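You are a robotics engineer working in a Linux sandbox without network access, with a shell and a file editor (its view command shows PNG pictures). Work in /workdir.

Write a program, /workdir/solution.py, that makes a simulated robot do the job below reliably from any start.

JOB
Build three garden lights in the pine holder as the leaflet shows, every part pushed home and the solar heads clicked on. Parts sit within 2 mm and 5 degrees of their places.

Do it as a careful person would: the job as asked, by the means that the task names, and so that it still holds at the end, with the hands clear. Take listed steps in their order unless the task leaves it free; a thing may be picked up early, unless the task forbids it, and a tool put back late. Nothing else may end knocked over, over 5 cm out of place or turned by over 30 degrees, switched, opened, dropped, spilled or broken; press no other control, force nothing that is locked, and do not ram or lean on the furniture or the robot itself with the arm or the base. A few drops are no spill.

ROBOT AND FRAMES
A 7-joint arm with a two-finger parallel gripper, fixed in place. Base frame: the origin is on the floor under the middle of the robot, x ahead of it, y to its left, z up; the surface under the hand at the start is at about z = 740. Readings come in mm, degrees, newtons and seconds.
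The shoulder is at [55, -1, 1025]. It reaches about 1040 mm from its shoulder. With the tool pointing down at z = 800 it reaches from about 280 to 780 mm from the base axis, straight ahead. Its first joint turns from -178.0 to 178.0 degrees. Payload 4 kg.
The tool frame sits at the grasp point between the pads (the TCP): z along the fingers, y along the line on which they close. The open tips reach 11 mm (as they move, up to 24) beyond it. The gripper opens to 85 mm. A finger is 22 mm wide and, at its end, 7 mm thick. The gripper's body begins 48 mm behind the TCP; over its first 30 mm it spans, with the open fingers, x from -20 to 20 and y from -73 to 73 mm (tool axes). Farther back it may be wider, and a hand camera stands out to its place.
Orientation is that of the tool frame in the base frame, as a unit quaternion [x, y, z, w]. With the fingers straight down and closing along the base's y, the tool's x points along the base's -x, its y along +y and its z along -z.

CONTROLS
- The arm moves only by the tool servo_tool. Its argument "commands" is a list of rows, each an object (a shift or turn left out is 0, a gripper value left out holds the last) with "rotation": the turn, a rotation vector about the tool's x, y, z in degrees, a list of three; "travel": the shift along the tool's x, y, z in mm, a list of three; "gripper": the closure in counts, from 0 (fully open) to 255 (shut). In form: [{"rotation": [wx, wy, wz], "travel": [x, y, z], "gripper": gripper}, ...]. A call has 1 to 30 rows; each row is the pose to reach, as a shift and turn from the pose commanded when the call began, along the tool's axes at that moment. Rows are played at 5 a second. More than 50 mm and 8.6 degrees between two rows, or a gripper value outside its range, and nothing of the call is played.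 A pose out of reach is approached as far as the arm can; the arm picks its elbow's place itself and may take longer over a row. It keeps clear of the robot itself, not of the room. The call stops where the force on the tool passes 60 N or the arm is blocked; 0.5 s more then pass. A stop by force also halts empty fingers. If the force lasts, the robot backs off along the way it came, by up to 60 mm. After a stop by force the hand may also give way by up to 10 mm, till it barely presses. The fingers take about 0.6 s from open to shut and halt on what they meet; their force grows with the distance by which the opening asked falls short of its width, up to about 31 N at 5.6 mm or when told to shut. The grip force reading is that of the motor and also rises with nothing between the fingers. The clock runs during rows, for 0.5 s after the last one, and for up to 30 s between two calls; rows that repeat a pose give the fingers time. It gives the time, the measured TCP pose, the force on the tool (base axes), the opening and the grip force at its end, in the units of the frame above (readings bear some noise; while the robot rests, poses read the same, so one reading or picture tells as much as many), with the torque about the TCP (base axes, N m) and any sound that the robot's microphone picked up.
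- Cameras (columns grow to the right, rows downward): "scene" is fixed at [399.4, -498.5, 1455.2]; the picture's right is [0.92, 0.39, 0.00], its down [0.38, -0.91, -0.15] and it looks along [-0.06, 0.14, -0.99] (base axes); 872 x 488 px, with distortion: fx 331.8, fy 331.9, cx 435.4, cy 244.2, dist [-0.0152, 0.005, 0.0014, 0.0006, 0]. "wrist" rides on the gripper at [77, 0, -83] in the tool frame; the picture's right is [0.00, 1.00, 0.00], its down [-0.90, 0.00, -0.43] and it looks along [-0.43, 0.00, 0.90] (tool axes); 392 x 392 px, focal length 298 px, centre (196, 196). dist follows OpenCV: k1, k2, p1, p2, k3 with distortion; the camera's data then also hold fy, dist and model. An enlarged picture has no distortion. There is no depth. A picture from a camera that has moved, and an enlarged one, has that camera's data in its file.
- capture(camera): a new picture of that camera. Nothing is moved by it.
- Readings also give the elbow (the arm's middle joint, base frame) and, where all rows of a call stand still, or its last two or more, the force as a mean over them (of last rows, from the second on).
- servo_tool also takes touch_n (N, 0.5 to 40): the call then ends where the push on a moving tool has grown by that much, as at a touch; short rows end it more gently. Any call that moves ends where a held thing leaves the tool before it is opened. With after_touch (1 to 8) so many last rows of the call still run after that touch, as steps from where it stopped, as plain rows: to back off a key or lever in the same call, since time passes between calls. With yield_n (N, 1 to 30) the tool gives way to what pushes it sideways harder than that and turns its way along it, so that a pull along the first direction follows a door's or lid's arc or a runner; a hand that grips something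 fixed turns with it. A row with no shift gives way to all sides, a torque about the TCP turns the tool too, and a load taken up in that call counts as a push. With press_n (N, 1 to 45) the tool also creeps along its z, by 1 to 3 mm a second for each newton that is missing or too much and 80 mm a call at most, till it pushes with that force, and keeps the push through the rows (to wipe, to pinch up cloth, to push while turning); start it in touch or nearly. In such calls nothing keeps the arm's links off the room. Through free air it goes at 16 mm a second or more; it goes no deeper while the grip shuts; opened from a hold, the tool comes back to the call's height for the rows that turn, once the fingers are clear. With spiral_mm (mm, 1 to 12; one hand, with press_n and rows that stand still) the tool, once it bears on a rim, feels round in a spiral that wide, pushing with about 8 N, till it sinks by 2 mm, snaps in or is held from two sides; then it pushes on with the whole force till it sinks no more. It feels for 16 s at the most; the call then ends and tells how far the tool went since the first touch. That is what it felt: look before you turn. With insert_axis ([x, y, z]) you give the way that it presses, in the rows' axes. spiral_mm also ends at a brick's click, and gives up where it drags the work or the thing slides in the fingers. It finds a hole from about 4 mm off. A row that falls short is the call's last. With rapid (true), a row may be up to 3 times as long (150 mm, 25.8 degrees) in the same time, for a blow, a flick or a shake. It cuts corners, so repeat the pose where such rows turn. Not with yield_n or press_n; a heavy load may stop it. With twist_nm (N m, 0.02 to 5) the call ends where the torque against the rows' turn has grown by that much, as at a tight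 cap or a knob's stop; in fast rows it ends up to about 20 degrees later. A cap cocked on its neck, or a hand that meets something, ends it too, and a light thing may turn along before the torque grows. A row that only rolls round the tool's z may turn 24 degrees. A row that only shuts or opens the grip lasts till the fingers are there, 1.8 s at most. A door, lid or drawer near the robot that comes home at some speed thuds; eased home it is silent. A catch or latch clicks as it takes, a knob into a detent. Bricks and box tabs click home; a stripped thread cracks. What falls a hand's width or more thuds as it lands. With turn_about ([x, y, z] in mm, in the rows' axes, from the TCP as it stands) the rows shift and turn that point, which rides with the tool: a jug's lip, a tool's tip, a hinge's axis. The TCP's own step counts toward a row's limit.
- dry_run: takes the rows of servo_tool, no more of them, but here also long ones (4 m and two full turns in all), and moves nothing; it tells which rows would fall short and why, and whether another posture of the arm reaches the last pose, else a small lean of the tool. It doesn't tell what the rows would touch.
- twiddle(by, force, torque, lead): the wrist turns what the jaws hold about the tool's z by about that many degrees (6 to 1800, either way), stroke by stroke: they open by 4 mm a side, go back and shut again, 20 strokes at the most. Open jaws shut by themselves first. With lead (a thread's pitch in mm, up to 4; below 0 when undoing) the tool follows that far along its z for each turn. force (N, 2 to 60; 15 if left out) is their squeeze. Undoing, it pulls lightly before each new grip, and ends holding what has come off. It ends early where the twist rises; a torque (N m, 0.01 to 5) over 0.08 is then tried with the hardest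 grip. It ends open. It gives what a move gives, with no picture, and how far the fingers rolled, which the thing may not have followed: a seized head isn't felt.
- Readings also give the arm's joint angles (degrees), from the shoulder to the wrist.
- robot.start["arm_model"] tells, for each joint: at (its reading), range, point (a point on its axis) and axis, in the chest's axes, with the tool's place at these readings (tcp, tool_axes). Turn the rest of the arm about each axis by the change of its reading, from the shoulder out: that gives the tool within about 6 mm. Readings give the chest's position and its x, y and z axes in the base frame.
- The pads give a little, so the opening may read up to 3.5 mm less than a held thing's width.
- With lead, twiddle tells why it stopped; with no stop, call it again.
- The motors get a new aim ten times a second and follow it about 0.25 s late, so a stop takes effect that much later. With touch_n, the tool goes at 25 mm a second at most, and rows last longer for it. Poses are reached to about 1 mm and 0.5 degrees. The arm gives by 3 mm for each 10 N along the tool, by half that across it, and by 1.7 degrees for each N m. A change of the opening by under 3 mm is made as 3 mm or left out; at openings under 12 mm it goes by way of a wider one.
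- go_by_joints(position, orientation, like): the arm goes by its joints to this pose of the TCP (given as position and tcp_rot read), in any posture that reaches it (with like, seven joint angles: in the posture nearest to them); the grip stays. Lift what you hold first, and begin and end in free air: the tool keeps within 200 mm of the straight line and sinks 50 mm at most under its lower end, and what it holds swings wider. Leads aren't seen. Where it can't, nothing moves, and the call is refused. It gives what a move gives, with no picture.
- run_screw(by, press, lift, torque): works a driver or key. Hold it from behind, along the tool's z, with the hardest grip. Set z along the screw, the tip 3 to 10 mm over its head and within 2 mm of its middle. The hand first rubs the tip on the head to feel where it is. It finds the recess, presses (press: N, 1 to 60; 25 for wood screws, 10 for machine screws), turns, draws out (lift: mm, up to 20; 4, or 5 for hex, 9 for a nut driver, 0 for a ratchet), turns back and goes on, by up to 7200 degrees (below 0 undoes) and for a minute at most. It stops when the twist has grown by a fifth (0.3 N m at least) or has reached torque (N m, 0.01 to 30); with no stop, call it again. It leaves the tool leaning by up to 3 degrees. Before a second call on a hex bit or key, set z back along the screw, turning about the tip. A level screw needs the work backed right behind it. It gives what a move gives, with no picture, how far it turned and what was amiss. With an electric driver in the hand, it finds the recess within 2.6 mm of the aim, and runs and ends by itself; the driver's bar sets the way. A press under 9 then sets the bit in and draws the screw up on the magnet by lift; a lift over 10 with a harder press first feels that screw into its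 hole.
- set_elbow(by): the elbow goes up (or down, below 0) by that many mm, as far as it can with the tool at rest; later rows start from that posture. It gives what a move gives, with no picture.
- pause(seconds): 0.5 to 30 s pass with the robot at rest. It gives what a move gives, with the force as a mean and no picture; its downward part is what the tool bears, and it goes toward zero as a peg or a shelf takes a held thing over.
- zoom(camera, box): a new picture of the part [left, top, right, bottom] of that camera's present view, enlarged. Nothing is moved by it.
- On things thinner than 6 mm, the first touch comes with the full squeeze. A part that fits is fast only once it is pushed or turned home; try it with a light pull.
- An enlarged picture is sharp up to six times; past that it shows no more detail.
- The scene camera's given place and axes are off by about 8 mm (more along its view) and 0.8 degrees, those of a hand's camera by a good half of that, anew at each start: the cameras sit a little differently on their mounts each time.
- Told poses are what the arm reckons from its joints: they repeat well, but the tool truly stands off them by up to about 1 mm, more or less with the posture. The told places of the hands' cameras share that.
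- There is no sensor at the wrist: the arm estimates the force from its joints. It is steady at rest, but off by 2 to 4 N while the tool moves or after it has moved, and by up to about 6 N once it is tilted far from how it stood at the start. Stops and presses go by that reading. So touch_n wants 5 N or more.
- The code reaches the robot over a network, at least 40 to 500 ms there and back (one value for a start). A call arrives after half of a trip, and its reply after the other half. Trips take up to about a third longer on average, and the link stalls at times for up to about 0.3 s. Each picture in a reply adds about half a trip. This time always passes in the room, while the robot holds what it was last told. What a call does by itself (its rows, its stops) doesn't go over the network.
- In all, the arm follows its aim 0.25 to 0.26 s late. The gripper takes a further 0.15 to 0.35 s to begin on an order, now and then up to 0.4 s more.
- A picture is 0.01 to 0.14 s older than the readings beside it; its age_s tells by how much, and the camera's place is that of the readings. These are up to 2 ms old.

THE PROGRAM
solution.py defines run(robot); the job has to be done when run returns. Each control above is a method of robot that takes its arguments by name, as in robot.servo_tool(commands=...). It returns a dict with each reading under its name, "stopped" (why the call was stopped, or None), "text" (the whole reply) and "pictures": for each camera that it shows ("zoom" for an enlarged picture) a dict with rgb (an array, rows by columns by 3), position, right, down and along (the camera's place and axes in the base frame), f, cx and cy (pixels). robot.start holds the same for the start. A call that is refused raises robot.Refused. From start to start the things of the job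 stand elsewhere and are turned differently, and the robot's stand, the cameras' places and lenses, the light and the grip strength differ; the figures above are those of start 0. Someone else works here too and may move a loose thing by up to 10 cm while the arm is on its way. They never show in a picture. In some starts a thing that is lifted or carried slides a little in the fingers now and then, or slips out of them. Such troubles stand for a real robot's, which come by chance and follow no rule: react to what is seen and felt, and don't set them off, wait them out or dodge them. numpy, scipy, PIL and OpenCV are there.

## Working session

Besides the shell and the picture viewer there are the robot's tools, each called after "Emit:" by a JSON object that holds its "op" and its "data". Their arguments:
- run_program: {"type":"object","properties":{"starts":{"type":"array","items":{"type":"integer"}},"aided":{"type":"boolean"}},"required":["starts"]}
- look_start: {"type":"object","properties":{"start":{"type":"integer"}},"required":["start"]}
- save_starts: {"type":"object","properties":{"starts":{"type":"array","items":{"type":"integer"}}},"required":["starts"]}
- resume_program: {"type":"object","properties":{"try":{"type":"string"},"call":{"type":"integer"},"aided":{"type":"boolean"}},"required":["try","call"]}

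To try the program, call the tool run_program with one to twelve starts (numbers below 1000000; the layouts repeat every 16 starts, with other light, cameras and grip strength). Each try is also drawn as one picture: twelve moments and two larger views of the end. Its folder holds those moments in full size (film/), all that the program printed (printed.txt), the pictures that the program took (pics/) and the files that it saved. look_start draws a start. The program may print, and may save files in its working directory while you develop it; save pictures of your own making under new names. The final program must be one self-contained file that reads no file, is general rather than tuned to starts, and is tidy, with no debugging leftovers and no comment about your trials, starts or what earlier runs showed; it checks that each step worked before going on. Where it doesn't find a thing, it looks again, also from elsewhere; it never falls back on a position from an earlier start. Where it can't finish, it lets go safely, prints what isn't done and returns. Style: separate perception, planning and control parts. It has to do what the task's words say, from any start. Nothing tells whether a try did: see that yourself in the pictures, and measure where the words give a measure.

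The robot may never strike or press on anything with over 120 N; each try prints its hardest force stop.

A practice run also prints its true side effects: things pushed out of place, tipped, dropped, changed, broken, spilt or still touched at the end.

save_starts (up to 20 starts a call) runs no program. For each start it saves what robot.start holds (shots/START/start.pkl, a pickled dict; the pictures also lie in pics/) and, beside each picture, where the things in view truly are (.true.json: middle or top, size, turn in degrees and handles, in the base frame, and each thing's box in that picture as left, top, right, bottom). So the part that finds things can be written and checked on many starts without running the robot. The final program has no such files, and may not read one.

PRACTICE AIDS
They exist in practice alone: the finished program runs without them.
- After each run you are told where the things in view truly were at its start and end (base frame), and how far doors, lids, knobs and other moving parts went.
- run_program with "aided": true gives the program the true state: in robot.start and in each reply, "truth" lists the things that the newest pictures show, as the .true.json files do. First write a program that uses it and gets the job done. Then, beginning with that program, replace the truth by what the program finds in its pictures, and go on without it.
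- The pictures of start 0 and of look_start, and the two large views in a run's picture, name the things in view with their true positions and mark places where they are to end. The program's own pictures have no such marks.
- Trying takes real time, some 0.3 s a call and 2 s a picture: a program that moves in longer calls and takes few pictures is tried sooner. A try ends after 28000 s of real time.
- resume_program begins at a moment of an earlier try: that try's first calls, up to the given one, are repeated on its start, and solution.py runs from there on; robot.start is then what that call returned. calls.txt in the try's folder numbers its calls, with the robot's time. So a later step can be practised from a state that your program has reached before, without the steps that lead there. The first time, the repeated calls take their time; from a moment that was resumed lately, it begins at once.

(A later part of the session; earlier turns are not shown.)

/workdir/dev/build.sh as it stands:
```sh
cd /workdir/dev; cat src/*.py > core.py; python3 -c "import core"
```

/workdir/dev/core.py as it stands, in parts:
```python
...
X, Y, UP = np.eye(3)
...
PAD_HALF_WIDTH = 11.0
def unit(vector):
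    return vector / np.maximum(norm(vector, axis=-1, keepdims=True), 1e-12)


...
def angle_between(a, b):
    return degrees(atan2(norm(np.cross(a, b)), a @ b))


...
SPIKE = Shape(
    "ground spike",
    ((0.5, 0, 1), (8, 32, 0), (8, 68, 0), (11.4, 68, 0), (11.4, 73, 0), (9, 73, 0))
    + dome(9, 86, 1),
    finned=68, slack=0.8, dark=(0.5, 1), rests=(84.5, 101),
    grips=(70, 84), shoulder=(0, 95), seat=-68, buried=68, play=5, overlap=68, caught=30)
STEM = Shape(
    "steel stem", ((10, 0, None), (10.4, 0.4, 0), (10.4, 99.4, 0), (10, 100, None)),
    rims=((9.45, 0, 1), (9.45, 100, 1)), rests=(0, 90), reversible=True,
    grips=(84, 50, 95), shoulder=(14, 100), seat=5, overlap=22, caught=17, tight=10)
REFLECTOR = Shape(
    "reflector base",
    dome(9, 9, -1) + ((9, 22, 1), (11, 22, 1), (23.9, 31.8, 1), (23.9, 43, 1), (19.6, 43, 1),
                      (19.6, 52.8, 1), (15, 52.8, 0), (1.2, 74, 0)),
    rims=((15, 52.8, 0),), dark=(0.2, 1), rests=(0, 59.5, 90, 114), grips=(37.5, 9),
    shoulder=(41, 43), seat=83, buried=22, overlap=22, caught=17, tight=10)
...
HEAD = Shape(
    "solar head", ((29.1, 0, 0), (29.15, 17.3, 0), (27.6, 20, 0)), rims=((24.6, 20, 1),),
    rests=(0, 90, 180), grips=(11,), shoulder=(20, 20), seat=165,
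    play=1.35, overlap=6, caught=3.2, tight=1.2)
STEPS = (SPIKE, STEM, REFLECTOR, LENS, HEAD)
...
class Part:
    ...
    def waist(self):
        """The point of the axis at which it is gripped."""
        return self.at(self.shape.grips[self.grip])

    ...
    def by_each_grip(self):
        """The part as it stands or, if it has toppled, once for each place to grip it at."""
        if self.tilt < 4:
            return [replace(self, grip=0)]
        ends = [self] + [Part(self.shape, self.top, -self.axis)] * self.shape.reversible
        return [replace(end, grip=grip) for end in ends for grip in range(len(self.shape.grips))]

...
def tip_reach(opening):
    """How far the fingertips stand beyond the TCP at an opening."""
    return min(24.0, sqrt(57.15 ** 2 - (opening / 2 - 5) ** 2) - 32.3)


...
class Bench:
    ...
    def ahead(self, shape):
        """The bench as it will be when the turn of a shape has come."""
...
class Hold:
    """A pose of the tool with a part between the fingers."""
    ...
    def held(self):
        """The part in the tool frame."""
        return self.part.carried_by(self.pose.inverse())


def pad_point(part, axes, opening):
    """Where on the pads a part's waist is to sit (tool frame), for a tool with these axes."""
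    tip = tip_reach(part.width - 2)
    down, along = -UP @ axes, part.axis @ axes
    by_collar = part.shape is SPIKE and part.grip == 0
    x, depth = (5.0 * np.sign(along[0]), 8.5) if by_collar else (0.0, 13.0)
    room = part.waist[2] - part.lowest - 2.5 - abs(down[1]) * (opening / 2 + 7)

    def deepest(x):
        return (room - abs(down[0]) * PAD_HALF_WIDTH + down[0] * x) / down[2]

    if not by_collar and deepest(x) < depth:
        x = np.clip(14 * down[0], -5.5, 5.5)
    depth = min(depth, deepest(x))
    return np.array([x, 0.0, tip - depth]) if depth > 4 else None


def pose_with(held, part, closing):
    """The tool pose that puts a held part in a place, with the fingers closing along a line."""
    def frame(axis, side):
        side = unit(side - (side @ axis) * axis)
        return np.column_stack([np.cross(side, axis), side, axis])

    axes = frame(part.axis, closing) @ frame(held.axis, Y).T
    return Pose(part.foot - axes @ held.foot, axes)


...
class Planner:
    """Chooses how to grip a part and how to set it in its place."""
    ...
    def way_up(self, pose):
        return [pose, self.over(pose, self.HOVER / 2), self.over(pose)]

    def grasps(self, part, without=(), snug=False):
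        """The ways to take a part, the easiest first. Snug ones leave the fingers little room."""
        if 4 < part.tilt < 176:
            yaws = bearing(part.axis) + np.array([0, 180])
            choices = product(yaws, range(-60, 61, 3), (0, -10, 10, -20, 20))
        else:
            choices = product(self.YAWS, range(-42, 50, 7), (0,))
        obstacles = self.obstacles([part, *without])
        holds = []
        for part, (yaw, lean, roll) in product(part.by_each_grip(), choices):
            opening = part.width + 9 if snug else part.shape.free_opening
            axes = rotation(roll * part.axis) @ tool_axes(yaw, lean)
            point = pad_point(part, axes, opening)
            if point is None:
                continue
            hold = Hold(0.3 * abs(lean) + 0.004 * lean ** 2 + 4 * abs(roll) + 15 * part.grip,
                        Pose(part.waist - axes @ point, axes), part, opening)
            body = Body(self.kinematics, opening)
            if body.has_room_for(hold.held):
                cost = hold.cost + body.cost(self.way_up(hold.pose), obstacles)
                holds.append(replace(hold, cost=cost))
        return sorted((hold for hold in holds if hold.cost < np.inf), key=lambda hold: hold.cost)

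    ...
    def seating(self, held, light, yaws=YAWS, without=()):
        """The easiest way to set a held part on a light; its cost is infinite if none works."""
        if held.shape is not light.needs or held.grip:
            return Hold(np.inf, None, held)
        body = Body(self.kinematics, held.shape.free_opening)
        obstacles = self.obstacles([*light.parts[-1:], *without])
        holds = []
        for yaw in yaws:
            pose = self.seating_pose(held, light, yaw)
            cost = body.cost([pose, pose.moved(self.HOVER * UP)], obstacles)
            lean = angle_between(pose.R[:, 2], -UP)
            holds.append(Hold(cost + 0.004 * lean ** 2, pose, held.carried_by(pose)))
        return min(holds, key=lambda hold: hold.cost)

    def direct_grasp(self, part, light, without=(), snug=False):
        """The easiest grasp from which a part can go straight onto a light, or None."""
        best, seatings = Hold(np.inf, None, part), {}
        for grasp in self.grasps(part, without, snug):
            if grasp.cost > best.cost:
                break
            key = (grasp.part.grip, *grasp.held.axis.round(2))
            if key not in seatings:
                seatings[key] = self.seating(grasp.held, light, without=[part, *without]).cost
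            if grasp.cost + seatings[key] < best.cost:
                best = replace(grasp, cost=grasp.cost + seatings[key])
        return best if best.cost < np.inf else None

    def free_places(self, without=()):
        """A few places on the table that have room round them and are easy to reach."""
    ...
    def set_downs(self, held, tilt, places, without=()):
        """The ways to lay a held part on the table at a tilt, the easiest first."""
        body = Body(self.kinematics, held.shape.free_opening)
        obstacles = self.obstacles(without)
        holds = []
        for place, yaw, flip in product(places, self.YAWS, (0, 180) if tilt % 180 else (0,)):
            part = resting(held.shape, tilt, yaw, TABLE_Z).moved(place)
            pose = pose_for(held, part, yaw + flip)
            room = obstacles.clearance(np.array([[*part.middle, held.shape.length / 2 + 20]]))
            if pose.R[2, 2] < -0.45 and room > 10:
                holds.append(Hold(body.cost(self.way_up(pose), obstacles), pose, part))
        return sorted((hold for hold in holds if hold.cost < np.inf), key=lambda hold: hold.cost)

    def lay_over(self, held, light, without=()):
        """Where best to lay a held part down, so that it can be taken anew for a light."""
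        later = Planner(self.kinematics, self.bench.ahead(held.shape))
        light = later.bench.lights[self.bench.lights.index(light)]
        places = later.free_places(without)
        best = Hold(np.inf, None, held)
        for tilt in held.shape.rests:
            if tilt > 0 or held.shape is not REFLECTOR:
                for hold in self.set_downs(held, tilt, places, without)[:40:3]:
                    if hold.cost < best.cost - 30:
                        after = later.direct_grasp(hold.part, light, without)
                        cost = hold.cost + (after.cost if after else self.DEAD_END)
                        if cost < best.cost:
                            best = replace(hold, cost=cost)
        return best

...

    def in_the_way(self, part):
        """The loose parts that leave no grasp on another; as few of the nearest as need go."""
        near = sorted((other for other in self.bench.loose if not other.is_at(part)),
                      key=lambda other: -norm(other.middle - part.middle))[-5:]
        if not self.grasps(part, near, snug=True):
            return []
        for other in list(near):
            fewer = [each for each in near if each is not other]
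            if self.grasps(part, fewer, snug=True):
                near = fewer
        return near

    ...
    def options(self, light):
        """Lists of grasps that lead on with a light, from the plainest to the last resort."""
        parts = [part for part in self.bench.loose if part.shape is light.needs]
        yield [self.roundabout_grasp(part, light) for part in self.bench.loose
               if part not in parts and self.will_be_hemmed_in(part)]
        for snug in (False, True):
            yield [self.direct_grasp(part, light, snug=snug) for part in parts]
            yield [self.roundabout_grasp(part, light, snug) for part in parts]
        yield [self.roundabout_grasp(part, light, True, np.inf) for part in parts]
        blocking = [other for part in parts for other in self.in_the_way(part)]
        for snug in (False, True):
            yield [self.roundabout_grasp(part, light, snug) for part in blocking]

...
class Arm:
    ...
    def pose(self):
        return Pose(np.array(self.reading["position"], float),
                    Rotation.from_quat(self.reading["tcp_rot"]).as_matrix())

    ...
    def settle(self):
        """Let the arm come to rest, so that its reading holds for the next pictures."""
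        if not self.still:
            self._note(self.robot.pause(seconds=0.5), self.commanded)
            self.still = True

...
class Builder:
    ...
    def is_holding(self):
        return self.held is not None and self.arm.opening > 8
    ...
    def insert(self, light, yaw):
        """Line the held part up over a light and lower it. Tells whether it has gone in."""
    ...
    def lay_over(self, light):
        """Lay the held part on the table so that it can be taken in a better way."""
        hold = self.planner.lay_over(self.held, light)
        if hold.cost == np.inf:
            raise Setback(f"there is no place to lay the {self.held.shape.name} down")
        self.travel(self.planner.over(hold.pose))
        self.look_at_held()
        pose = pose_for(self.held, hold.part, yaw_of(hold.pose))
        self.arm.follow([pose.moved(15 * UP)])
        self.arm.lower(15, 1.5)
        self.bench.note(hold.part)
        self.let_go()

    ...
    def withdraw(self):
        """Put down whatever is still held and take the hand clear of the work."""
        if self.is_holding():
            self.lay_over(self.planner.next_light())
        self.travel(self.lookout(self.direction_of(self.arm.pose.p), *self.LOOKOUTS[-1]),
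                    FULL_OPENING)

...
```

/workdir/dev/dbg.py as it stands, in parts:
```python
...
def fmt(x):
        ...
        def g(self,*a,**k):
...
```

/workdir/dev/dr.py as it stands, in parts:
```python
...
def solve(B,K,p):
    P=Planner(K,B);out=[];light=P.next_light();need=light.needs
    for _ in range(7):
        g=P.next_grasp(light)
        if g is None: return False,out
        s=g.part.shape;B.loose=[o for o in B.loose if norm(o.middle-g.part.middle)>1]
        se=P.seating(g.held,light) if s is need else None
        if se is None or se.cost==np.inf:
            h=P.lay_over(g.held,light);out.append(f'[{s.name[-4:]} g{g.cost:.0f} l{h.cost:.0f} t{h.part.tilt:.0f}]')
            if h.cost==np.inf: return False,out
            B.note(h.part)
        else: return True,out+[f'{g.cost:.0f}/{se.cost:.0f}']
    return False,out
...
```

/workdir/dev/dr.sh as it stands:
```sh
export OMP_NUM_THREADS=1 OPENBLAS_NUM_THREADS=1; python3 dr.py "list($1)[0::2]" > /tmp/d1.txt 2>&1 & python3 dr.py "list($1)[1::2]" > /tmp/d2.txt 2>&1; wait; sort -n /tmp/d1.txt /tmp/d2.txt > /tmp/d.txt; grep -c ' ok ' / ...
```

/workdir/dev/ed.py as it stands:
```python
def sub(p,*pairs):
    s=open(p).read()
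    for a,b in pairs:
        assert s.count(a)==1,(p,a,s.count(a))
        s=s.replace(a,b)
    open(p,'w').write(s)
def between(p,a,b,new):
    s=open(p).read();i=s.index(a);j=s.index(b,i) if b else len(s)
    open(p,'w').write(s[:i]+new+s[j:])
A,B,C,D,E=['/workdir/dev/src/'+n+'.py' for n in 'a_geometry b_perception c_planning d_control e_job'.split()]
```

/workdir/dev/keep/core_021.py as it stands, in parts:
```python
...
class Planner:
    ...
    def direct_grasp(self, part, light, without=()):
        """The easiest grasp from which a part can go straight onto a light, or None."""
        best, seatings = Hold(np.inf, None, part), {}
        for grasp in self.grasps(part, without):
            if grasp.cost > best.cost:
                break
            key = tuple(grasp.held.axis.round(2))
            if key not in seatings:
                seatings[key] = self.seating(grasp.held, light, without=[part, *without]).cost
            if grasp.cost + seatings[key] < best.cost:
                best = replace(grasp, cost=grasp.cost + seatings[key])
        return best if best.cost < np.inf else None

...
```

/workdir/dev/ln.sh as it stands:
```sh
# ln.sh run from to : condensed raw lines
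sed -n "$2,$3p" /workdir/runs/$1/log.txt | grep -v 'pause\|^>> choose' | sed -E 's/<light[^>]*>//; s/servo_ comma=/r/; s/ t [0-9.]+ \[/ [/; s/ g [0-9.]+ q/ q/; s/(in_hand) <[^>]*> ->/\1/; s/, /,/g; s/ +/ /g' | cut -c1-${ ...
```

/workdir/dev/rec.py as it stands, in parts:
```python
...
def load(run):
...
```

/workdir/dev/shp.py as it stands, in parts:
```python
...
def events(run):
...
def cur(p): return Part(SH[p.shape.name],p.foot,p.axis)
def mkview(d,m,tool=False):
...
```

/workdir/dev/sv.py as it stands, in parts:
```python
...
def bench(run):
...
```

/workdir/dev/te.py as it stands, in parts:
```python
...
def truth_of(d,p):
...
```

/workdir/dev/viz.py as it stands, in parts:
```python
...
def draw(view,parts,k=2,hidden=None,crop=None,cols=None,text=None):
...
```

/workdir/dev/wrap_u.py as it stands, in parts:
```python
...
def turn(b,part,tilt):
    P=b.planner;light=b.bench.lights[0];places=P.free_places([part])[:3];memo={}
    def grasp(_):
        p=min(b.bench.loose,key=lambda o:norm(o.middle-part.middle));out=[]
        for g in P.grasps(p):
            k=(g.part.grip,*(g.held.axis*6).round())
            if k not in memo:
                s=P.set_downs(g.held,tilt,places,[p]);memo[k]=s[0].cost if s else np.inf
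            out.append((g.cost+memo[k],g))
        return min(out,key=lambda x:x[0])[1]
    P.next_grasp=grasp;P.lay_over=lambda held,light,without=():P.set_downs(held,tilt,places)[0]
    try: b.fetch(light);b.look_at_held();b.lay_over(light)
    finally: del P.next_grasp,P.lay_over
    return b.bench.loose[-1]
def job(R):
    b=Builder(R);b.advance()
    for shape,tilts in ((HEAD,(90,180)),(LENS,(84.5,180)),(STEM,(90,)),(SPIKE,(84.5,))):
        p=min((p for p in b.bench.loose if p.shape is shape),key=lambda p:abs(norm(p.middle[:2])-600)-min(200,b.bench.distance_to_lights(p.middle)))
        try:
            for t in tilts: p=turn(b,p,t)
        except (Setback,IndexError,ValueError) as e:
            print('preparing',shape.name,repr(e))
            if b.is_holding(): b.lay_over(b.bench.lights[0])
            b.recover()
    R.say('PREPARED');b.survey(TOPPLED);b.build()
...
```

```bash
cd /workdir/dev; grep -n 'next_grasp\|in_hand\|>> lay\|choose_seating.*->\|PREP\|!!' ../runs/023_start78/log.txt | grep 'head\|PREP' | sed -E 's/<light[^>]*>//; s/ +/ /g' | cut -c1-200 | head -24; echo; grep -n 'next_grasp\|in_hand\|>> lay\|choose_seating.*->\|PREP\|!!' ../runs/023_start77/log.txt | grep 'head\|PREP' | sed -E 's/<light[^>]*>//; s/ +/ /g' | cut -c1-200 | tail -7
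```

```text
72: = in_hand <head m[ 6.5 0.4 14.6] t144.7 y-180> -> <head m[ 6.4 0. 14.9] t145.1 y-180> 0.9s
81: = in_hand <head m[ 6.4 0. 14.9] t145.1 y-180> -> <head m[ 6.6 -0.1 14.6] t145.0 y-180> 0.9s
114: = in_hand <head m[ 1.4 -0.5 6.8] t90.2 y180> -> <head m[ 1.9 -0.3 5.4] t89.1 y180> 0.5s
119: = in_hand <head m[ 1.9 -0.3 5.4] t89.1 y180> -> <head m[ 1.7 -0.2 5.5] t89.0 y-180> 0.5s
485:PREPARED
1242: = next_grasp -> <hold c1 <[ 176. -329.5 762.1] yaw-75 lean0> <head m[ 176. -329.5 749.8] t0.3 y105>> 2.0s
1263: = in_hand <head m[-0.3 0.1 12.7] t179.8 y130> -> <head m[-0.7 0. 12.7] t179.4 y11> 0.7s
1264: = choose_seating -> <hold c1 <[ 506.2 -279.4 1002.9] yaw-13 lean1> <head m[ 505.6 -279.3 990.3] t0.0 y-33>> 0.7s
1269: = in_hand <head m[-0.7 0. 12.7] t179.4 y11> -> <head m[-0.5 0. 12.4] t179.5 y15> 0.9s
1295: = next_grasp -> <hold c1 <[ 92.9 -442. 762.1] yaw-90 lean0> <head m[ 93. -442. 749.8] t0.2 y150>> 1.4s
1315: = in_hand <head m[ 0.2 0. 12.2] t179.9 y85> -> <head m[ 0.4 0. 11.7] t179.6 y-6> 0.7s
1316: = choose_seating -> <hold c2 <[ 428.1 -356.3 1002. ] yaw-17 lean0> <head m[ 428.6 -356.5 990.3] t0.0 y111>> 0.8s
1322: = in_hand <head m[ 0.4 0. 11.7] t179.6 y-6> -> <head m[ 0.6 -0. 11.5] t179.9 y-76> 0.7s
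1343: = next_grasp -> <hold c41 <[ -11.1 -630.6 775.4] yaw130 lean-27> <head m[ -8.4 -633.8 769.2] t90.0 y130>> 1.0s
1351: = next_grasp -> <hold c42 <[ -25.5 -642.8 775.2] yaw135 lean-27> <head m[ -22.6 -645.7 769. ] t90.5 y135>> 1.1s
1368: = in_hand <head m[ 0.2 -0.2 8.2] t116.3 y0> -> <head m[-0.3 0. 8.2] t116.4 y0> 0.9s
1369: = choose_seating -> <hold cinf <[ 352.1 -427.2 994.2] yaw-102 lean64> <head m[ 350.6 -434.3 990.3] t0.0 y86>> 1.0s
1373: = in_hand <head m[-0.3 0. 8.2] t116.4 y0> -> <head m[-0.3 0.1 8.2] t116.2 y0> 0.8s
1380: = next_grasp -> <hold c38 <[ 76. -552.2 775.4] yaw-90 lean-27> <head m[ 76. -548. 769.1] t90.0 y-90>> 0.8s
1399: = in_hand <head m[-1.2 0.7 7.1] t117.0 y0> -> <head m[-0.8 0.2 7. ] t117.1 y0> 0.7s
1400: = choose_seating -> <hold cinf <[ 351.8 -428.6 994.2] yaw-101 lean63> <head m[ 350.6 -434.3 990.3] t0.0 y-106>> 0.8s
1404: = in_hand <head m[-0.8 0.2 7. ] t117.1 y0> -> <head m[-0.8 0.1 6.9] t117.1 y0> 0.6s
1411: = next_grasp -> <hold c38 <[ 149.1 -480. 775.4] yaw-75 lean-27> <head m[ 148. -476. 769.1] t90.0 y-75>> 0.5s
1417: = next_grasp -> <hold c38 <[ 146.1 -481.4 775.3] yaw-75 lean-27> <head m[ 145. -477.4 769.1] t90.5 y-75>> 0.7s

1073: = in_hand <head m[-0.4 -0.3 12.3] t179.9 y16> -> <head m[-0.3 0.1 11.7] t179.8 y39> 0.9s
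1074: = choose_seating -> <hold c4 <[ 321.7 -463.5 1001.9] yaw26 lean0> <head m[ 321.4 -463.7 990.1] t0.0 y155>> 1.0s
1079: = in_hand <head m[-0.3 0.1 11.7] t179.8 y39> -> <head m[-0.2 0.1 11.7] t179.8 y70> 0.9s
1105: = next_grasp -> <hold c43 <[-128. -713.8 775.2] yaw-102 lean30> <head m[-128.8 -718.2 769.2] t90.0 y78>> 0.6s
1125: = in_hand <head m[ 0.6 -0.2 8.5] t120.1 y-180> -> <head m[ 0.5 -0.2 8.5] t120.2 y-180> 0.6s
1126: = choose_seating -> <hold c64 <[ 239.2 -534.9 994.9] yaw132 lean-60> <head m[ 243.8 -540.3 990.1] t0.0 y141>> 0.7s
1134: = in_hand <head m[ 0.5 -0.2 8.5] t120.2 y-180> -> <head m[ 0.5 -0.1 8.5] t120.3 y-180> 0.7s
```

```bash
cd /workdir/dev; grep -n 'next_grasp' ../runs/023_start83/log.txt | head -2; sh ln.sh 023_start83 135 200 | grep -v identify | tail -22; grep -n 'in_hand\|locate\|PREP\|!!\|>> lay' ../runs/023_start78/log.txt | sed -E 's/<light[^>]*>//; s/ +/ /g' | cut -c1-170 | sed -n 12,30p
```

```text
During handling of the above exception,another exception occurred:

Traceback (most recent call last):
 File "/workdir/dev/dbg.py",line 57,in go
 try: (fn or core.run)(R)
 ~~~~~~~~~~~~~~~~^^^
 File "solution.py",line 27,in job
 if b.is_holding(): b.lay_over(b.bench.lights[0])
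 ~~~~~~~~~~^^^^^^^^^^^^^^^^^^^
 File "/workdir/dev/dbg.py",line 28,in g
 try: r=f(self,*a,**k)
 ~^^^^^^^^^^^^^
 File "/workdir/dev/core.py",line 1883,in lay_over
 self.look_at_held()
 ~~~~~~~~~~~~~~~~~^^
 File "/workdir/dev/core.py",line 1828,in look_at_held
 self.check_hold()
 ~~~~~~~~~~~~~~~^^
 File "/workdir/dev/core.py",line 1824,in check_hold
 raise Setback(f"the {self.held.shape.name} is not in the fingers")
core.Setback: the solar head is not in the fingers
END real 173 sim 198.4
119: = in_hand <head m[ 1.9 -0.3 5.4] t89.1 y180> -> <head m[ 1.7 -0.2 5.5] t89.0 y-180> 0.5s
143: = locate <lens m[ 100.5 -615. 762.5] t0.1 y118> -> <lens m[ 100.4 -614.9 762.6] t0.1 y86> lens0:0.64 0.1s
152: = locate <lens m[ 100.4 -614.9 762.6] t0.1 y86> -> <lens m[ 100.5 -614.8 762.7] t0.1 y13> lens0:0.65 0.1s
156: = in_hand <lens m[ 8.3 -0.3 23.7] t152.1 y-180> -> <lens m[ 8.2 0.1 23.5] t152.1 y-179> 1.7s
157:>> lay_over 
167: = in_hand <lens m[ 8.2 0.1 23.5] t152.1 y-179> -> <lens m[ 8.3 0. 23.4] t152.1 y-180> 1.6s
182: = locate <lens m[ 76. -572. 764.9] t84.5 y120> -> <lens m[ 76. -572.4 764.7] t85.0 y120> lens85:0.54 0.1s
193: = locate <lens m[ 76. -572.4 764.7] t85.0 y120> -> <lens m[ 75.8 -572.2 764.3] t85.2 y120> lens85:0.61 0.1s
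197: = in_hand <lens m[16.6 -0.3 10. ] t95.7 y180> -> <lens m[16.3 -0.2 10.3] t95.1 y180> 1.7s
198:>> lay_over 
199:>> lay_over 
202: = in_hand <lens m[16.3 -0.2 10.3] t95.1 y180> -> <lens m[16.3 -0.2 10.3] t95.1 y180> 1.6s
325: = locate <stem m[ 641.6 -186. 801.9] t0.1 y100> -> <stem m[ 641.5 -185.9 801.9] t0.3 y173> stem0:0.71 0.1s
336: = locate <stem m[ 641.5 -185.9 801.9] t0.3 y173> -> <stem m[ 641.2 -185.8 801.8] t0.4 y169> stem0:0.71 0.1s
340: = in_hand <stem m[-0.1 -0.2 44.9] t179.9 y-3> -> <stem m[-0.3 -0.2 44.9] t179.8 y28> 0.6s
341:>> lay_over 
342:>> lay_over 
346: = in_hand <stem m[-0.3 -0.2 44.9] t179.8 y28> -> <stem m[-0.4 -0.1 44.9] t179.9 y82> 0.7s
460: = locate <spike m[577.2 -61.4 773. ] t90.0 y118> -> <spike m[576.9 -61.5 773.2] t89.9 y118> spike90:0.72 0.1s
```

```bash
cd /workdir/dev; n=$(grep -n '!! fetch' ../runs/023_start83/log.txt | head -1 | cut -d: -f1); sh ln.sh 023_start83 $((n-8)) $((n+6)); cat > /tmp/t.py <<'EOF'
import sys;sys.path.insert(0,'/workdir/dev')
from te import *
from viz import draw
out=[]
for run,sel in (('023_start83',lambda name,n,r:name in('locate','in_hand')),('023_start77',lambda name,n,r:r is not None and 'head' in r.shape.name and n>950)):
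    P={d['n']:d for d in load(run)}
    for name,n,m,a,r in events(run):
        if sel(name,n,r) and len(out)<8:
            v=mkview(P[n],m,name=='in_hand');out.append(draw(v,[cur(r)] if r is not None else [],1,text=f'{run[-2:]} {name} {n}'))
while len(out)<8: out.append(0*out[0])
cv2.imwrite('/tmp/m.png',np.vstack([np.hstack(out[:4]),np.hstack(out[4:])])[...,::-1])
EOF
rm -f /tmp/m.png; python3 /tmp/t.py
```

```text
#109 r2 [-8.4,-690.2,816.5] F [0.3,-1.7,-0.1] o 74.7 q [-96,67,1,35,0,79,7] 
#111 r9 touch=7.0 [-8.8,-689.7,776.3] F [-0.7,0.0,1.7] o 74.7 q [-96,69,1,37,-1,74,7] 
 = locate <head m[ -9.2 -691.7 769.2] t89.7 y91> -> <head m[ -9.3 -690.6 769.5] t89.8 y92> head90:0.75 0.1s
#114 r3 [-8.8,-690.0,775.8] F [-0.1,-0.3,2.3] o 58.0 q [-96,69,1,37,-1,74,7] 
#115 r7 [-9.3,-690.6,856.1] F [0.6,0.4,-0.9] o 46.8 q [-96,66,1,30,-1,84,7] stopped in row 7: the held thing left the tool; the commande 
!! fetch the arm could not rise
>> lay_over 
#116 go_by_ [-9.4,-690.7,890.6] F [-0.3,-1.4,1.0] o 0.0 q [-96,65,1,25,-1,90,7] 
#117 go_by_ [314.4,-537.4,901.6] F [-1.9,-0.9,0.8] o 0.0 q [-64,45,2,65,-2,70,-31] 
#118 go_by_ [413.1,-234.5,890.9] F [0.0,-1.3,2.0] o 0.0 q [-33,26,1,104,-1,50,-71] 
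#119 go_by_ [413.4,-234.4,856.1] F [0.4,0.7,2.3] o 0.0 q [-34,29,0,107,0,44,-72] 
!! lay_over the solar head is not in the fingers
```

View /tmp/m.png

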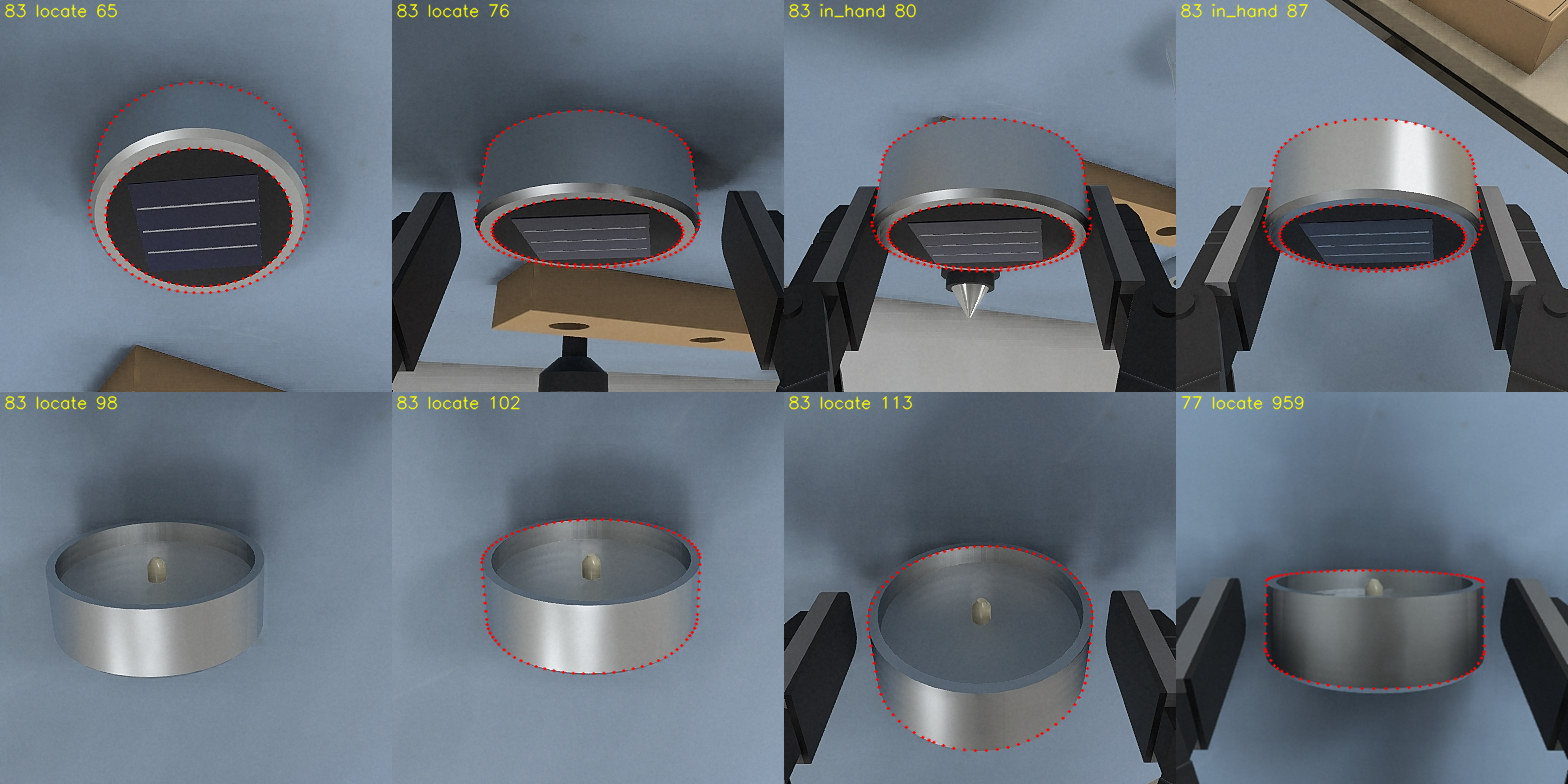

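```bash
cd /workdir/dev; cat > /tmp/e.py <<'EOF'
import sys;sys.path.insert(0,'/workdir/dev')
from ed import *
sub(A,("rims=((24.6, 20, 1),),\n    rests=(0, 90, 180), grips=(11,), shoulder=(20, 20), seat=165,\n    play","\n    rims=((24.6, 20, 1), (26.6, 0, 0)), rests=(0, 90, 180), grips=(11,),\n    shoulder=(20, 20), seat=165, play"),
("(27.6, 20, 0)), \n","(27.6, 20, 0)),\n"))
between(C,"def pad_point","def pose_with",'''def pad_point(part, axes, opening):
    """Where on the pads a part's waist is to sit (tool frame), for a tool with these axes.

    The fingers keep off what the part rests on, or would rest on if it is a head laid flat.
    """
    drop = (part.lowest - part.waist[2]) * UP
    if part.shape is HEAD:
        drop = max(part.foot, part.top, key=lambda end: end @ axes[:, 2]) - part.waist
    down = unit(drop) @ axes
    room = norm(drop) - 2.5 - abs(down[1]) * (opening / 2 + 7)

    def deepest(x):
        return (room - abs(down[0]) * PAD_HALF_WIDTH + down[0] * x) / max(down[2], 0.01)

    if part.shape is SPIKE and part.grip == 0:
        x, depth = 5.0 * np.sign(part.axis @ axes[:, 0]), 8.5
    else:
        x, depth = np.clip(14 * down[0], -5.5, 5.5) if deepest(0.0) < 13 else 0.0, 13.0
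    depth = min(depth, deepest(x))
    return np.array([x, 0.0, tip_reach(part.width - 2) - depth]) if depth > 4 else None


''')
sub(C,("""        if held.shape is not light.needs or held.grip:
""","""        panel_unseen = held.shape is HEAD and held.tilt < 142
        if held.shape is not light.needs or held.grip or panel_unseen:
"""),
("def grasps(self, part, without=(), snug=False):","def grasps(self, part, without=(), snug=False, for_fitting=False):"),
("""        holds = []
        for part, (yaw, lean, roll) in product(part.by_each_grip(), choices):
""","""        parts = [each for each in part.by_each_grip() if not (for_fitting and each.grip)]
        holds = []
        for part, (yaw, lean, roll) in product(parts, choices):
"""),
("in self.grasps(part, without, snug):","in self.grasps(part, without, snug, for_fitting=True):"),
("key = (grasp.part.grip, *grasp.held.axis.round(2))","key = tuple(grasp.held.axis.round(2))"),
("""            if pose.R[2, 2] < -0.45 and room > 10:
                holds.append(Hold(body.cost(self.way_up(pose), obstacles), pose, part))
""","""            lean = angle_between(pose.R[:, 2], -UP)
            if lean < 68 and room > 10:
                cost = 0.004 * lean ** 2 + 3 * max(lean - 50, 0)
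                holds.append(Hold(cost + body.cost(self.way_up(pose), obstacles), pose, part))
"""))
between(C,"    def lay_over(self, held","    def in_the_way",'''    def lay_overs(self, shape, light, without=()):
        """A function that tells where best to lay a held part, to be taken anew for a light."""
        later = Planner(self.kinematics, self.bench.ahead(shape))
        light = later.bench.lights[self.bench.lights.index(light)]
        places = later.free_places(without)
        tilts = [tilt for tilt in shape.rests if tilt > 0 or shape is not REFLECTOR]
        outlooks = {}

        def outlook(part):
            key = (*part.foot.round(), *part.axis.round(2))
            if key not in outlooks:
                grasp = later.direct_grasp(part, light, without)
                outlooks[key] = grasp.cost if grasp else self.DEAD_END + part.tilt
            return outlooks[key]

        def lay_over(held):
            best = Hold(np.inf, None, held)
            for tilt in tilts:
                for hold in self.set_downs(held, tilt, places, without)[:40:3]:
                    if hold.cost < best.cost - 30 and hold.cost + outlook(hold.part) < best.cost:
                        best = replace(hold, cost=hold.cost + outlook(hold.part))
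            return best

        return lay_over

    def roundabout_grasp(self, part, light, snug=False):
        """The grasp that is best for laying a part over for a light, or None."""
        lay_over = self.lay_overs(part.shape, light, [part])
        best, tried = Hold(np.inf, None, part), set()
        for grasp in self.grasps(part, snug=snug):
            key = (grasp.part.grip, *(grasp.held.axis * 6).round())
            if key not in tried and grasp.cost < best.cost - 40:
                tried.add(key)
                cost = grasp.cost + lay_over(grasp.held).cost
                best = replace(grasp, cost=cost) if cost < best.cost else best
        return best if best.cost < np.inf else None

''')
sub(C,("        yield [self.roundabout_grasp(part, light, True, np.inf) for part in parts]\n",""))
sub(E,("hold = self.planner.lay_over(self.held, light)","hold = self.planner.lay_overs(self.held.shape, light)(self.held)"),
('''        """Put down whatever is still held and take the hand clear of the work."""
''','''        """Put down whatever is still held and take the hand clear of the work."""
        self.arm.settle()
'''))
for f in ('dr.py','ps2.py'): sub(f,("P.lay_over(g.held,light)","P.lay_overs(g.held.shape,light)(g.held)"))
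sub('wrap_u.py',("P.lay_over=lambda held,light,without=():P.set_downs","P.lay_overs=lambda shape,light:lambda held:P.set_downs"),("del P.next_grasp,P.lay_over","del P.next_grasp,P.lay_overs"),
("            if b.is_holding()","            b.arm.settle()\n            if b.is_holding()"),(",(STEM,(90,))",""))
EOF
python3 /tmp/e.py && ./build.sh; time sh dr.sh "[2,6,11,12,20,27,29,35,72,86,113,141]"; grep ' ok ' /tmp/d.txt | sed -E 's/ a-?[0-9]+ h.*ng([0-9])/ ng\1/'
```

```text
12
2 ok L2 base t114 r644 ng74 [base g96 l40 t90] 31/17 42s
6 ok L6 head t180 r645 ng204 [head g148 l134 t90] 67/9 23s
11 ok L11 lens t180 r499 ng291 [lens g89 l53 t84] 30/20 19s
12 ok L12 lens t180 r585 ng41 [lens g189 l157 t84] 42/41 10s
20 ok L4 head t180 r598 ng222 [head g173 l160 t90] 82/9 17s
27 ok L11 stem t90 r620 ng12 [stem g95 l35 t90] 32/12 25s
29 ok L13 pike t84 r467 ng10 [pike g190 l75 t84] 75/69 54s
35 ok L3 head t180 r776 ng63 [head g195 l179 t90] 99/9 18s
72 ok L8 lens t180 r635 ng8 [lens g1213 l1181 t180] [lens g86 l49 t84] 27/24 12s
86 ok L6 head t180 r532 ng22 [head g160 l134 t90] 67/9 22s
113 ok L1 head t180 r492 ng24 [head g148 l116 t90] 52/8 17s
141 ok L13 head t180 r703 ng126 [head g242 l227 t90] 146/8 21s
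real	2m50.852s
user	4m49.738s
sys	0m0.364s
```

```bash
cd /workdir/dev; cat > /tmp/e.py <<'EOF'
import sys;sys.path.insert(0,'/workdir/dev')
from ed import *
sub(C,("""        best, seatings = Hold(np.inf, None, part), {}
""","""        if part.shape is HEAD and part.tilt > 45:
            return None
        best, seatings = Hold(np.inf, None, part), {}
"""))
EOF
python3 /tmp/e.py && ./build.sh; sh dr.sh "[6,141]"; grep ' ok ' /tmp/d.txt | sed -E 's/ a-?[0-9]+ h.*ng([0-9])/ ng\1/'; python3 ps2.py 7 8 4; python3 rp.py locate,in_hand,on_light head 022_start7 023_start7 | tail; cp wrap_u.py ../solution.py
```

```text
0
6 FAIL L6 head t180 r645 a148 h[539, -150] ah-172 nb999 tray-168 ng204 [head g1156 l1142 t90] [head g1090 l1090 t90] [head g1090 l1090 t90] [head g1090 l1090 t90] [head g1090 l1090 t90] [head g1090 l1090 t90] [head g1090 l1090 t90] 33s
141 FAIL L13 head t180 r703 a14 h[-58, -161] ah-92 nb999 tray-147 ng126 [head g1157 l1142 t90] [head g1090 l1090 t90] [head g1090 l1090 t90] [head g1090 l1090 t90] [head g1090 l1090 t90] [head g1090 l1090 t90] [head g1090 l1090 t90] 27s
4 88/55 89/63 89/63 3/0 3/0 6/1 4/0 0/0 8/1 29/6 (t8) 0/0 7/1 46/4 0/0 1/0 gap7 37s
7 [lay base g61 <hold c26 <[655.  -62.8 770.5] yaw60 lean-38> <base m[652.  -68.  763.2] t59.5 y60>>] 91/59 91/58 91/58 4/1 1/0 0/0 15/3 18/6 53/30 0/0 3/0 6/1 3/0 3/0 7/1 gap20 27s
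8 93/65 94/60 93/65 1/0 1/0 0/0 0/0 15/4 [lay base g49 <hold c37 <[ 146.4 -518.   769.9] yaw-75 lean48> <base m[ 148.  -524.   763.9] t90.0 y-75>>] 28/18 0/0 0/0 20/5 1/1 3/0 6/1 gap19 50s
022_start74 643 locate solar head [-1.66  0.69 -0.01] q0.82 tilt 0/0
022_start74 682 locate solar head [-1.8   0.97 -0.16] q0.85 tilt 0/0
022_start74 697 in_hand solar head [-1.74  0.69 -0.21] q0.84 tilt 0/0
023_start77 97 locate solar head None q0.36 tilt 0/0
023_start78 1130 locate solar head None q0.19 tilt 0/0
023_start78 1211 locate solar head [ 3.32 -1.17  0.14] q0.40 tilt 90/91
in_hand solar head 79 mean [-0.14  0.04  0.24] sd [0.55 0.52 0.46] q [0.68 0.84]
locate solar head 85 mean [-0.13  0.24  0.11] sd [0.63 0.43 0.26] q [0.4  0.83]
on_light solar head 20 mean [-0.52  0.16 -0.31] sd [0.69 0.61 0.47] q [0.84 0.87]
```

Emit:
{"op": "run_program", "data": {"starts": [77,78,85,86], "aided": true}}

```text
start 77: the program ran to its end; ended at 1722 s after 1037 calls; force stops 0; side effects: none; picture: runs/024_start77/film.png
truly, at the start (base frame, mm): ground spike middle [528.0, -72.0, 773.0], turned -137.0 degrees; steel stem middle [623.0, -175.0, 802.0], turned -137.0 degrees; reflector base middle [226.0, -481.0, 777.0], turned 102.0 degrees; ribbed lens middle [-2.0, -727.0, 762.0], turned 107.0 degrees; ground spike middle [477.0, -119.0, 773.0], turned -137.0 degrees; steel stem middle [572.0, -223.0, 802.0], turned -137.0 degrees; reflector base middle [331.0, -735.0, 777.0], turned 46.0 degrees; ribbed lens middle [180.0, -391.0, 762.0], turned 143.0 degrees; ground spike middle [425.0, -166.0, 773.0], turned -137.0 degrees; steel stem middle [520.0, -270.0, 802.0], turned -137.0 degrees; reflector base middle [6.0, -592.0, 777.0], turned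 -155.0 degrees; ribbed lens middle [325.0, -618.0, 762.0], turned -45.0 degrees; solar head middle [407.0, -568.0, 750.0], turned 68.0 degrees; solar head middle [-127.0, -709.0, 750.0], turned 129.0 degrees; solar head middle [94.0, -453.0, 750.0], turned 108.0 degrees
truly, at the end (base frame, mm): steel stem middle [244.0, -541.0, 870.0], turned 159.0 degrees; reflector base middle [399.0, -386.0, 935.0], turned -119.0 degrees; ribbed lens middle [244.0, -541.0, 963.0], turned 152.0 degrees; ground spike middle [322.0, -464.0, 794.0], turned 2.0 degrees; steel stem middle [322.0, -464.0, 870.0], turned 177.0 degrees; reflector base middle [244.0, -541.0, 935.0], turned 30.0 degrees; ribbed lens middle [399.0, -386.0, 964.0], turned 178.0 degrees; ground spike middle [399.0, -386.0, 794.0], turned 18.0 degrees; steel stem middle [399.0, -386.0, 870.0], turned -148.0 degrees; reflector base middle [322.0, -464.0, 935.0], turned -125.0 degrees; ribbed lens middle [322.0, -464.0, 963.0], turned -45.0 degrees; solar head middle [244.0, -541.0, 990.0], turned 45.0 degrees; solar head middle [400.0, -386.0, 990.0], turned -135.0 degrees; solar head middle [322.0, -464.0, 990.0], turned -135.0 degrees
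preparing solar head IndexError('list index out of range')
preparing ribbed lens IndexError('list index out of range')
The lights are built.

start 78: the program ran to its end; ended at 1713 s after 1036 calls; force stops 0; side effects: none; picture: runs/024_start78/film.png
truly, at the start (base frame, mm): ground spike middle [701.0, 3.0, 773.0], turned -153.0 degrees; steel stem middle [766.0, -121.0, 802.0], turned -153.0 degrees; reflector base middle [481.0, -607.0, 777.0], turned -27.0 degrees; ribbed lens middle [100.0, -615.0, 762.0], turned -119.0 degrees; ground spike middle [639.0, -29.0, 773.0], turned -153.0 degrees; steel stem middle [704.0, -154.0, 802.0], turned -153.0 degrees; reflector base middle [383.0, -315.0, 777.0], turned -32.0 degrees; ribbed lens middle [294.0, -273.0, 762.0], turned 6.0 degrees; ground spike middle [577.0, -61.0, 773.0], turned -153.0 degrees; steel stem middle [642.0, -186.0, 802.0], turned -153.0 degrees; reflector base middle [168.0, -708.0, 777.0], turned -136.0 degrees; ribbed lens middle [224.0, -442.0, 762.0], turned -39.0 degrees; solar head middle [93.0, -442.0, 750.0], turned -28.0 degrees; solar head middle [64.0, -705.0, 750.0], turned 127.0 degrees; solar head middle [176.0, -329.0, 750.0], turned 163.0 degrees; dish block middle [389.0, -606.0, 751.0], turned -157.0 degrees
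truly, at the end (base frame, mm): ground spike middle [428.0, -356.0, 794.0], turned 33.0 degrees; steel stem middle [506.0, -279.0, 870.0], turned -169.0 degrees; reflector base middle [350.0, -435.0, 935.0], turned -27.0 degrees; ribbed lens middle [350.0, -435.0, 963.0], turned -104.0 degrees; ground spike middle [506.0, -279.0, 794.0], turned 77.0 degrees; steel stem middle [350.0, -435.0, 870.0], turned 163.0 degrees; reflector base middle [506.0, -279.0, 935.0], turned 24.0 degrees; ribbed lens middle [428.0, -357.0, 963.0], turned -43.0 degrees; ground spike middle [350.0, -435.0, 794.0], turned 146.0 degrees; steel stem middle [428.0, -356.0, 870.0], turned 179.0 degrees; reflector base middle [428.0, -357.0, 935.0], turned -106.0 degrees; ribbed lens middle [506.0, -279.0, 963.0], turned -13.0 degrees; solar head middle [428.0, -357.0, 990.0], turned 45.0 degrees; solar head middle [350.0, -435.0, 990.0], turned -134.0 degrees; solar head middle [506.0, -279.0, 990.0], turned -135.0 degrees
preparing solar head IndexError('list index out of range')
preparing ribbed lens IndexError('list index out of range')
Setback: the ribbed lens is not between the fingers.
The lights are built.

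start 85: the program ran to its end; ended at 2073 s after 996 calls; force stops 0; side effects: none; picture: runs/024_start85/film.png
truly, at the start (base frame, mm): ground spike middle [504.0, 363.0, 773.0], turned -91.0 degrees; steel stem middle [644.0, 360.0, 802.0], turned -91.0 degrees; reflector base middle [824.0, -370.0, 777.0], turned 107.0 degrees; ribbed lens middle [424.0, -227.0, 762.0], turned -75.0 degrees; ground spike middle [502.0, 293.0, 773.0], turned -91.0 degrees; steel stem middle [642.0, 290.0, 802.0], turned -91.0 degrees; reflector base middle [663.0, -121.0, 777.0], turned 126.0 degrees; ribbed lens middle [549.0, -91.0, 762.0], turned 11.0 degrees; ground spike middle [500.0, 223.0, 773.0], turned -91.0 degrees; steel stem middle [641.0, 220.0, 802.0], turned -91.0 degrees; reflector base middle [564.0, -322.0, 777.0], turned 12.0 degrees; ribbed lens middle [543.0, -205.0, 762.0], turned -166.0 degrees; solar head middle [423.0, -426.0, 750.0], turned -134.0 degrees; solar head middle [543.0, -527.0, 750.0], turned 91.0 degrees; solar head middle [447.0, -107.0, 750.0], turned 64.0 degrees; parts board middle [557.0, 292.0, 756.0], turned -91.0 degrees
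truly, at the end (base frame, mm): ground spike middle [605.0, -159.0, 794.0], turned 56.0 degrees; steel stem middle [604.0, 60.0, 870.0], turned -121.0 degrees; reflector base middle [605.0, -160.0, 935.0], turned 136.0 degrees; ribbed lens middle [460.0, -284.0, 764.0], turned -119.0 degrees; ground spike middle [604.0, -50.0, 794.0], turned 32.0 degrees; steel stem middle [605.0, -159.0, 870.0], turned -145.0 degrees; reflector base middle [605.0, 60.0, 935.0], turned 157.0 degrees; ribbed lens middle [605.0, 60.0, 964.0], turned 12.0 degrees; ground spike middle [604.0, 60.0, 794.0], turned -146.0 degrees; steel stem middle [604.0, -50.0, 870.0], turned -106.0 degrees; reflector base middle [604.0, -50.0, 935.0], turned 27.0 degrees; ribbed lens middle [605.0, -50.0, 964.0], turned -76.0 degrees; solar head middle [453.0, -412.0, 769.0], turned -136.0 degrees; solar head middle [543.0, -527.0, 750.0], turned 91.0 degrees; solar head middle [447.0, -107.0, 750.0], turned 64.0 degrees
preparing solar head IndexError('list index out of range')
preparing ribbed lens IndexError('list index out of range')
Setback: the ribbed lens is not where it was.
Setback: the fingers did not close on the ribbed lens.
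Setback: the ribbed lens is not where it was.
Setback: the ribbed lens is not where it was.
Setback: the ribbed lens is not where it was.
Setback: the ribbed lens is not where it was.
Setback: the ribbed lens is not where it was.
Not done: the solar head of light 1, the solar head of light 2, the ribbed lens of light 3, the solar head of light 3.

start 86: the program ran to its end; ended at 2100 s after 1329 calls; force stops 0; side effects: none; picture: runs/024_start86/film.png
truly, at the start (base frame, mm): ground spike middle [66.0, 584.0, 773.0], turned -16.0 degrees; steel stem middle [104.0, 720.0, 802.0], turned -16.0 degrees; reflector base middle [558.0, 102.0, 777.0], turned -132.0 degrees; ribbed lens middle [517.0, 217.0, 762.0], turned 145.0 degrees; ground spike middle [134.0, 565.0, 773.0], turned -16.0 degrees; steel stem middle [172.0, 701.0, 802.0], turned -16.0 degrees; reflector base middle [436.0, 336.0, 777.0], turned 37.0 degrees; ribbed lens middle [506.0, 50.0, 762.0], turned -35.0 degrees; ground spike middle [201.0, 547.0, 773.0], turned -16.0 degrees; steel stem middle [239.0, 682.0, 802.0], turned -16.0 degrees; reflector base middle [579.0, 11.0, 777.0], turned -144.0 degrees; ribbed lens middle [881.0, 190.0, 762.0], turned 139.0 degrees; solar head middle [655.0, 482.0, 750.0], turned 141.0 degrees; solar head middle [311.0, 326.0, 750.0], turned 175.0 degrees; solar head middle [702.0, -82.0, 750.0], turned 116.0 degrees; dish block middle [686.0, 233.0, 751.0], turned -45.0 degrees
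truly, at the end (base frame, mm): steel stem middle [351.0, 505.0, 870.0], turned -46.0 degrees; reflector base middle [428.0, 428.0, 935.0], turned -101.0 degrees; ribbed lens middle [351.0, 506.0, 963.0], turned 174.0 degrees; steel stem middle [427.0, 428.0, 870.0], turned -59.0 degrees; reflector base middle [351.0, 506.0, 935.0], turned 35.0 degrees; ribbed lens middle [506.0, 350.0, 964.0], turned -97.0 degrees; steel stem middle [505.0, 349.0, 870.0], turned -46.0 degrees; reflector base middle [506.0, 350.0, 935.0], turned -41.0 degrees; ribbed lens middle [428.0, 428.0, 963.0], turned -160.0 degrees; solar head middle [428.0, 428.0, 990.0], turned 135.0 degrees; solar head middle [351.0, 506.0, 990.0], turned 135.0 degrees; solar head middle [701.0, 4.0, 769.0], turned 90.0 degrees
preparing ribbed lens Setback('the ribbed lens is not where it was')
Setback: the ribbed lens is not where it was.
Not done: the solar head of light 1.
```

```bash
cd /workdir/dev; cat > /tmp/t.py <<'EOF'
import sys;sys.path.insert(0,'/workdir/dev')
from te import *
from viz import draw
import dbg
out=[]
run='024_start85'
P={d['n']:d for d in load(run)}
for name,n,m,a,r in events(run):
    p=a[0] if name=='locate' else a[1] if name=='find_near' else r if name=='identify' else None
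    if p is None or 'lens' not in p.shape.name: continue
    t=truth_of(P[n],cur(p))
    if t is None or (t.get('tilt') or 0)<20: continue
    print(name,n,dbg.fmt(cur(r)) if r is not None else None,t['centre'],t.get('tilt'))
    if len(out)<8 and n>560:
        v=mkview(P[n],m);out.append(draw(v,[cur(r or p)],1,text=f'{name} {n} {r is not None}'))
while len(out)<8: out.append(0*out[0])
cv2.imwrite('/tmp/m.png',np.vstack([np.hstack(out[:4]),np.hstack(out[4:])])[...,::-1])
EOF
rm -f /tmp/m.png; python3 /tmp/t.py | head -40
```

```text
locate 172 <lens m[ 460.2 -283.7  764.6] t85.0 y165> [460.0, -284.0, 764.0] 86
locate 183 <lens m[ 460.1 -283.5  764.2] t85.2 y165> [460.0, -284.0, 764.0] 86
identify 203 <lens m[ 460.8 -421.   765.7] t90.0 y136> [460.0, -284.0, 764.0] 86
locate 800 None [460.0, -284.0, 764.0] 86
find_near 801 None [460.0, -284.0, 764.0] 86
identify 809 <lens m[ 646.1 -274.9  789.6] t92.9 y90> [460.0, -284.0, 764.0] 86
locate 813 None [460.0, -284.0, 764.0] 86
identify 814 <lens m[ 649.9 -307.3  786.7] t84.3 y-0> [460.0, -284.0, 764.0] 86
find_near 814 <lens m[ 649.9 -307.3  786.7] t84.3 y-0> [460.0, -284.0, 764.0] 86
locate 817 None [460.0, -284.0, 764.0] 86
identify 818 <lens m[ 655.4 -282.1  771.3] t110.8 y-0> [460.0, -284.0, 764.0] 86
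find_near 818 <lens m[ 655.4 -282.1  771.3] t110.8 y-0> [460.0, -284.0, 764.0] 86
locate 821 <lens m[ 656.6 -280.3  771.4] t109.9 y-1> [460.0, -284.0, 764.0] 86
locate 832 <lens m[ 655.2 -281.6  772.1] t109.9 y-2> [460.0, -284.0, 764.0] 86
identify 842 <lens m[ 645.7 -275.9  789. ] t91.3 y90> [460.0, -284.0, 764.0] 86
locate 846 None [460.0, -284.0, 764.0] 86
identify 847 <lens m[ 650.2 -307.1  786.7] t84.2 y1> [460.0, -284.0, 764.0] 86
find_near 847 <lens m[ 650.2 -307.1  786.7] t84.2 y1> [460.0, -284.0, 764.0] 86
locate 850 None [460.0, -284.0, 764.0] 86
find_near 851 None [460.0, -284.0, 764.0] 86
identify 879 <lens m[ 649.8 -270.3  786.9] t84.4 y-0> [460.0, -284.0, 764.0] 86
locate 890 None [460.0, -284.0, 764.0] 86
find_near 891 None [460.0, -284.0, 764.0] 86
identify 917 <lens m[ 650.3 -270.4  786.8] t84.3 y-2> [460.0, -284.0, 764.0] 86
locate 928 None [460.0, -284.0, 764.0] 86
find_near 929 None [460.0, -284.0, 764.0] 86
identify 937 <lens m[ 645.8 -275.   789.6] t92.9 y90> [460.0, -284.0, 764.0] 86
locate 941 None [460.0, -284.0, 764.0] 86
identify 942 <lens m[ 652.3 -307.   786.9] t84.5 y1> [460.0, -284.0, 764.0] 86
find_near 942 <lens m[ 652.3 -307.   786.9] t84.5 y1> [460.0, -284.0, 764.0] 86
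locate 945 None [460.0, -284.0, 764.0] 86
find_near 946 None [460.0, -284.0, 764.0] 86
identify 975 <lens m[ 650.  -270.4  786.9] t84.3 y-0> [460.0, -284.0, 764.0] 86
locate 986 None [460.0, -284.0, 764.0] 86
find_near 987 None [460.0, -284.0, 764.0] 86
identify 995 <lens m[ 646.3 -275.7  789.8] t91.9 y89> [460.0, -284.0, 764.0] 86
```

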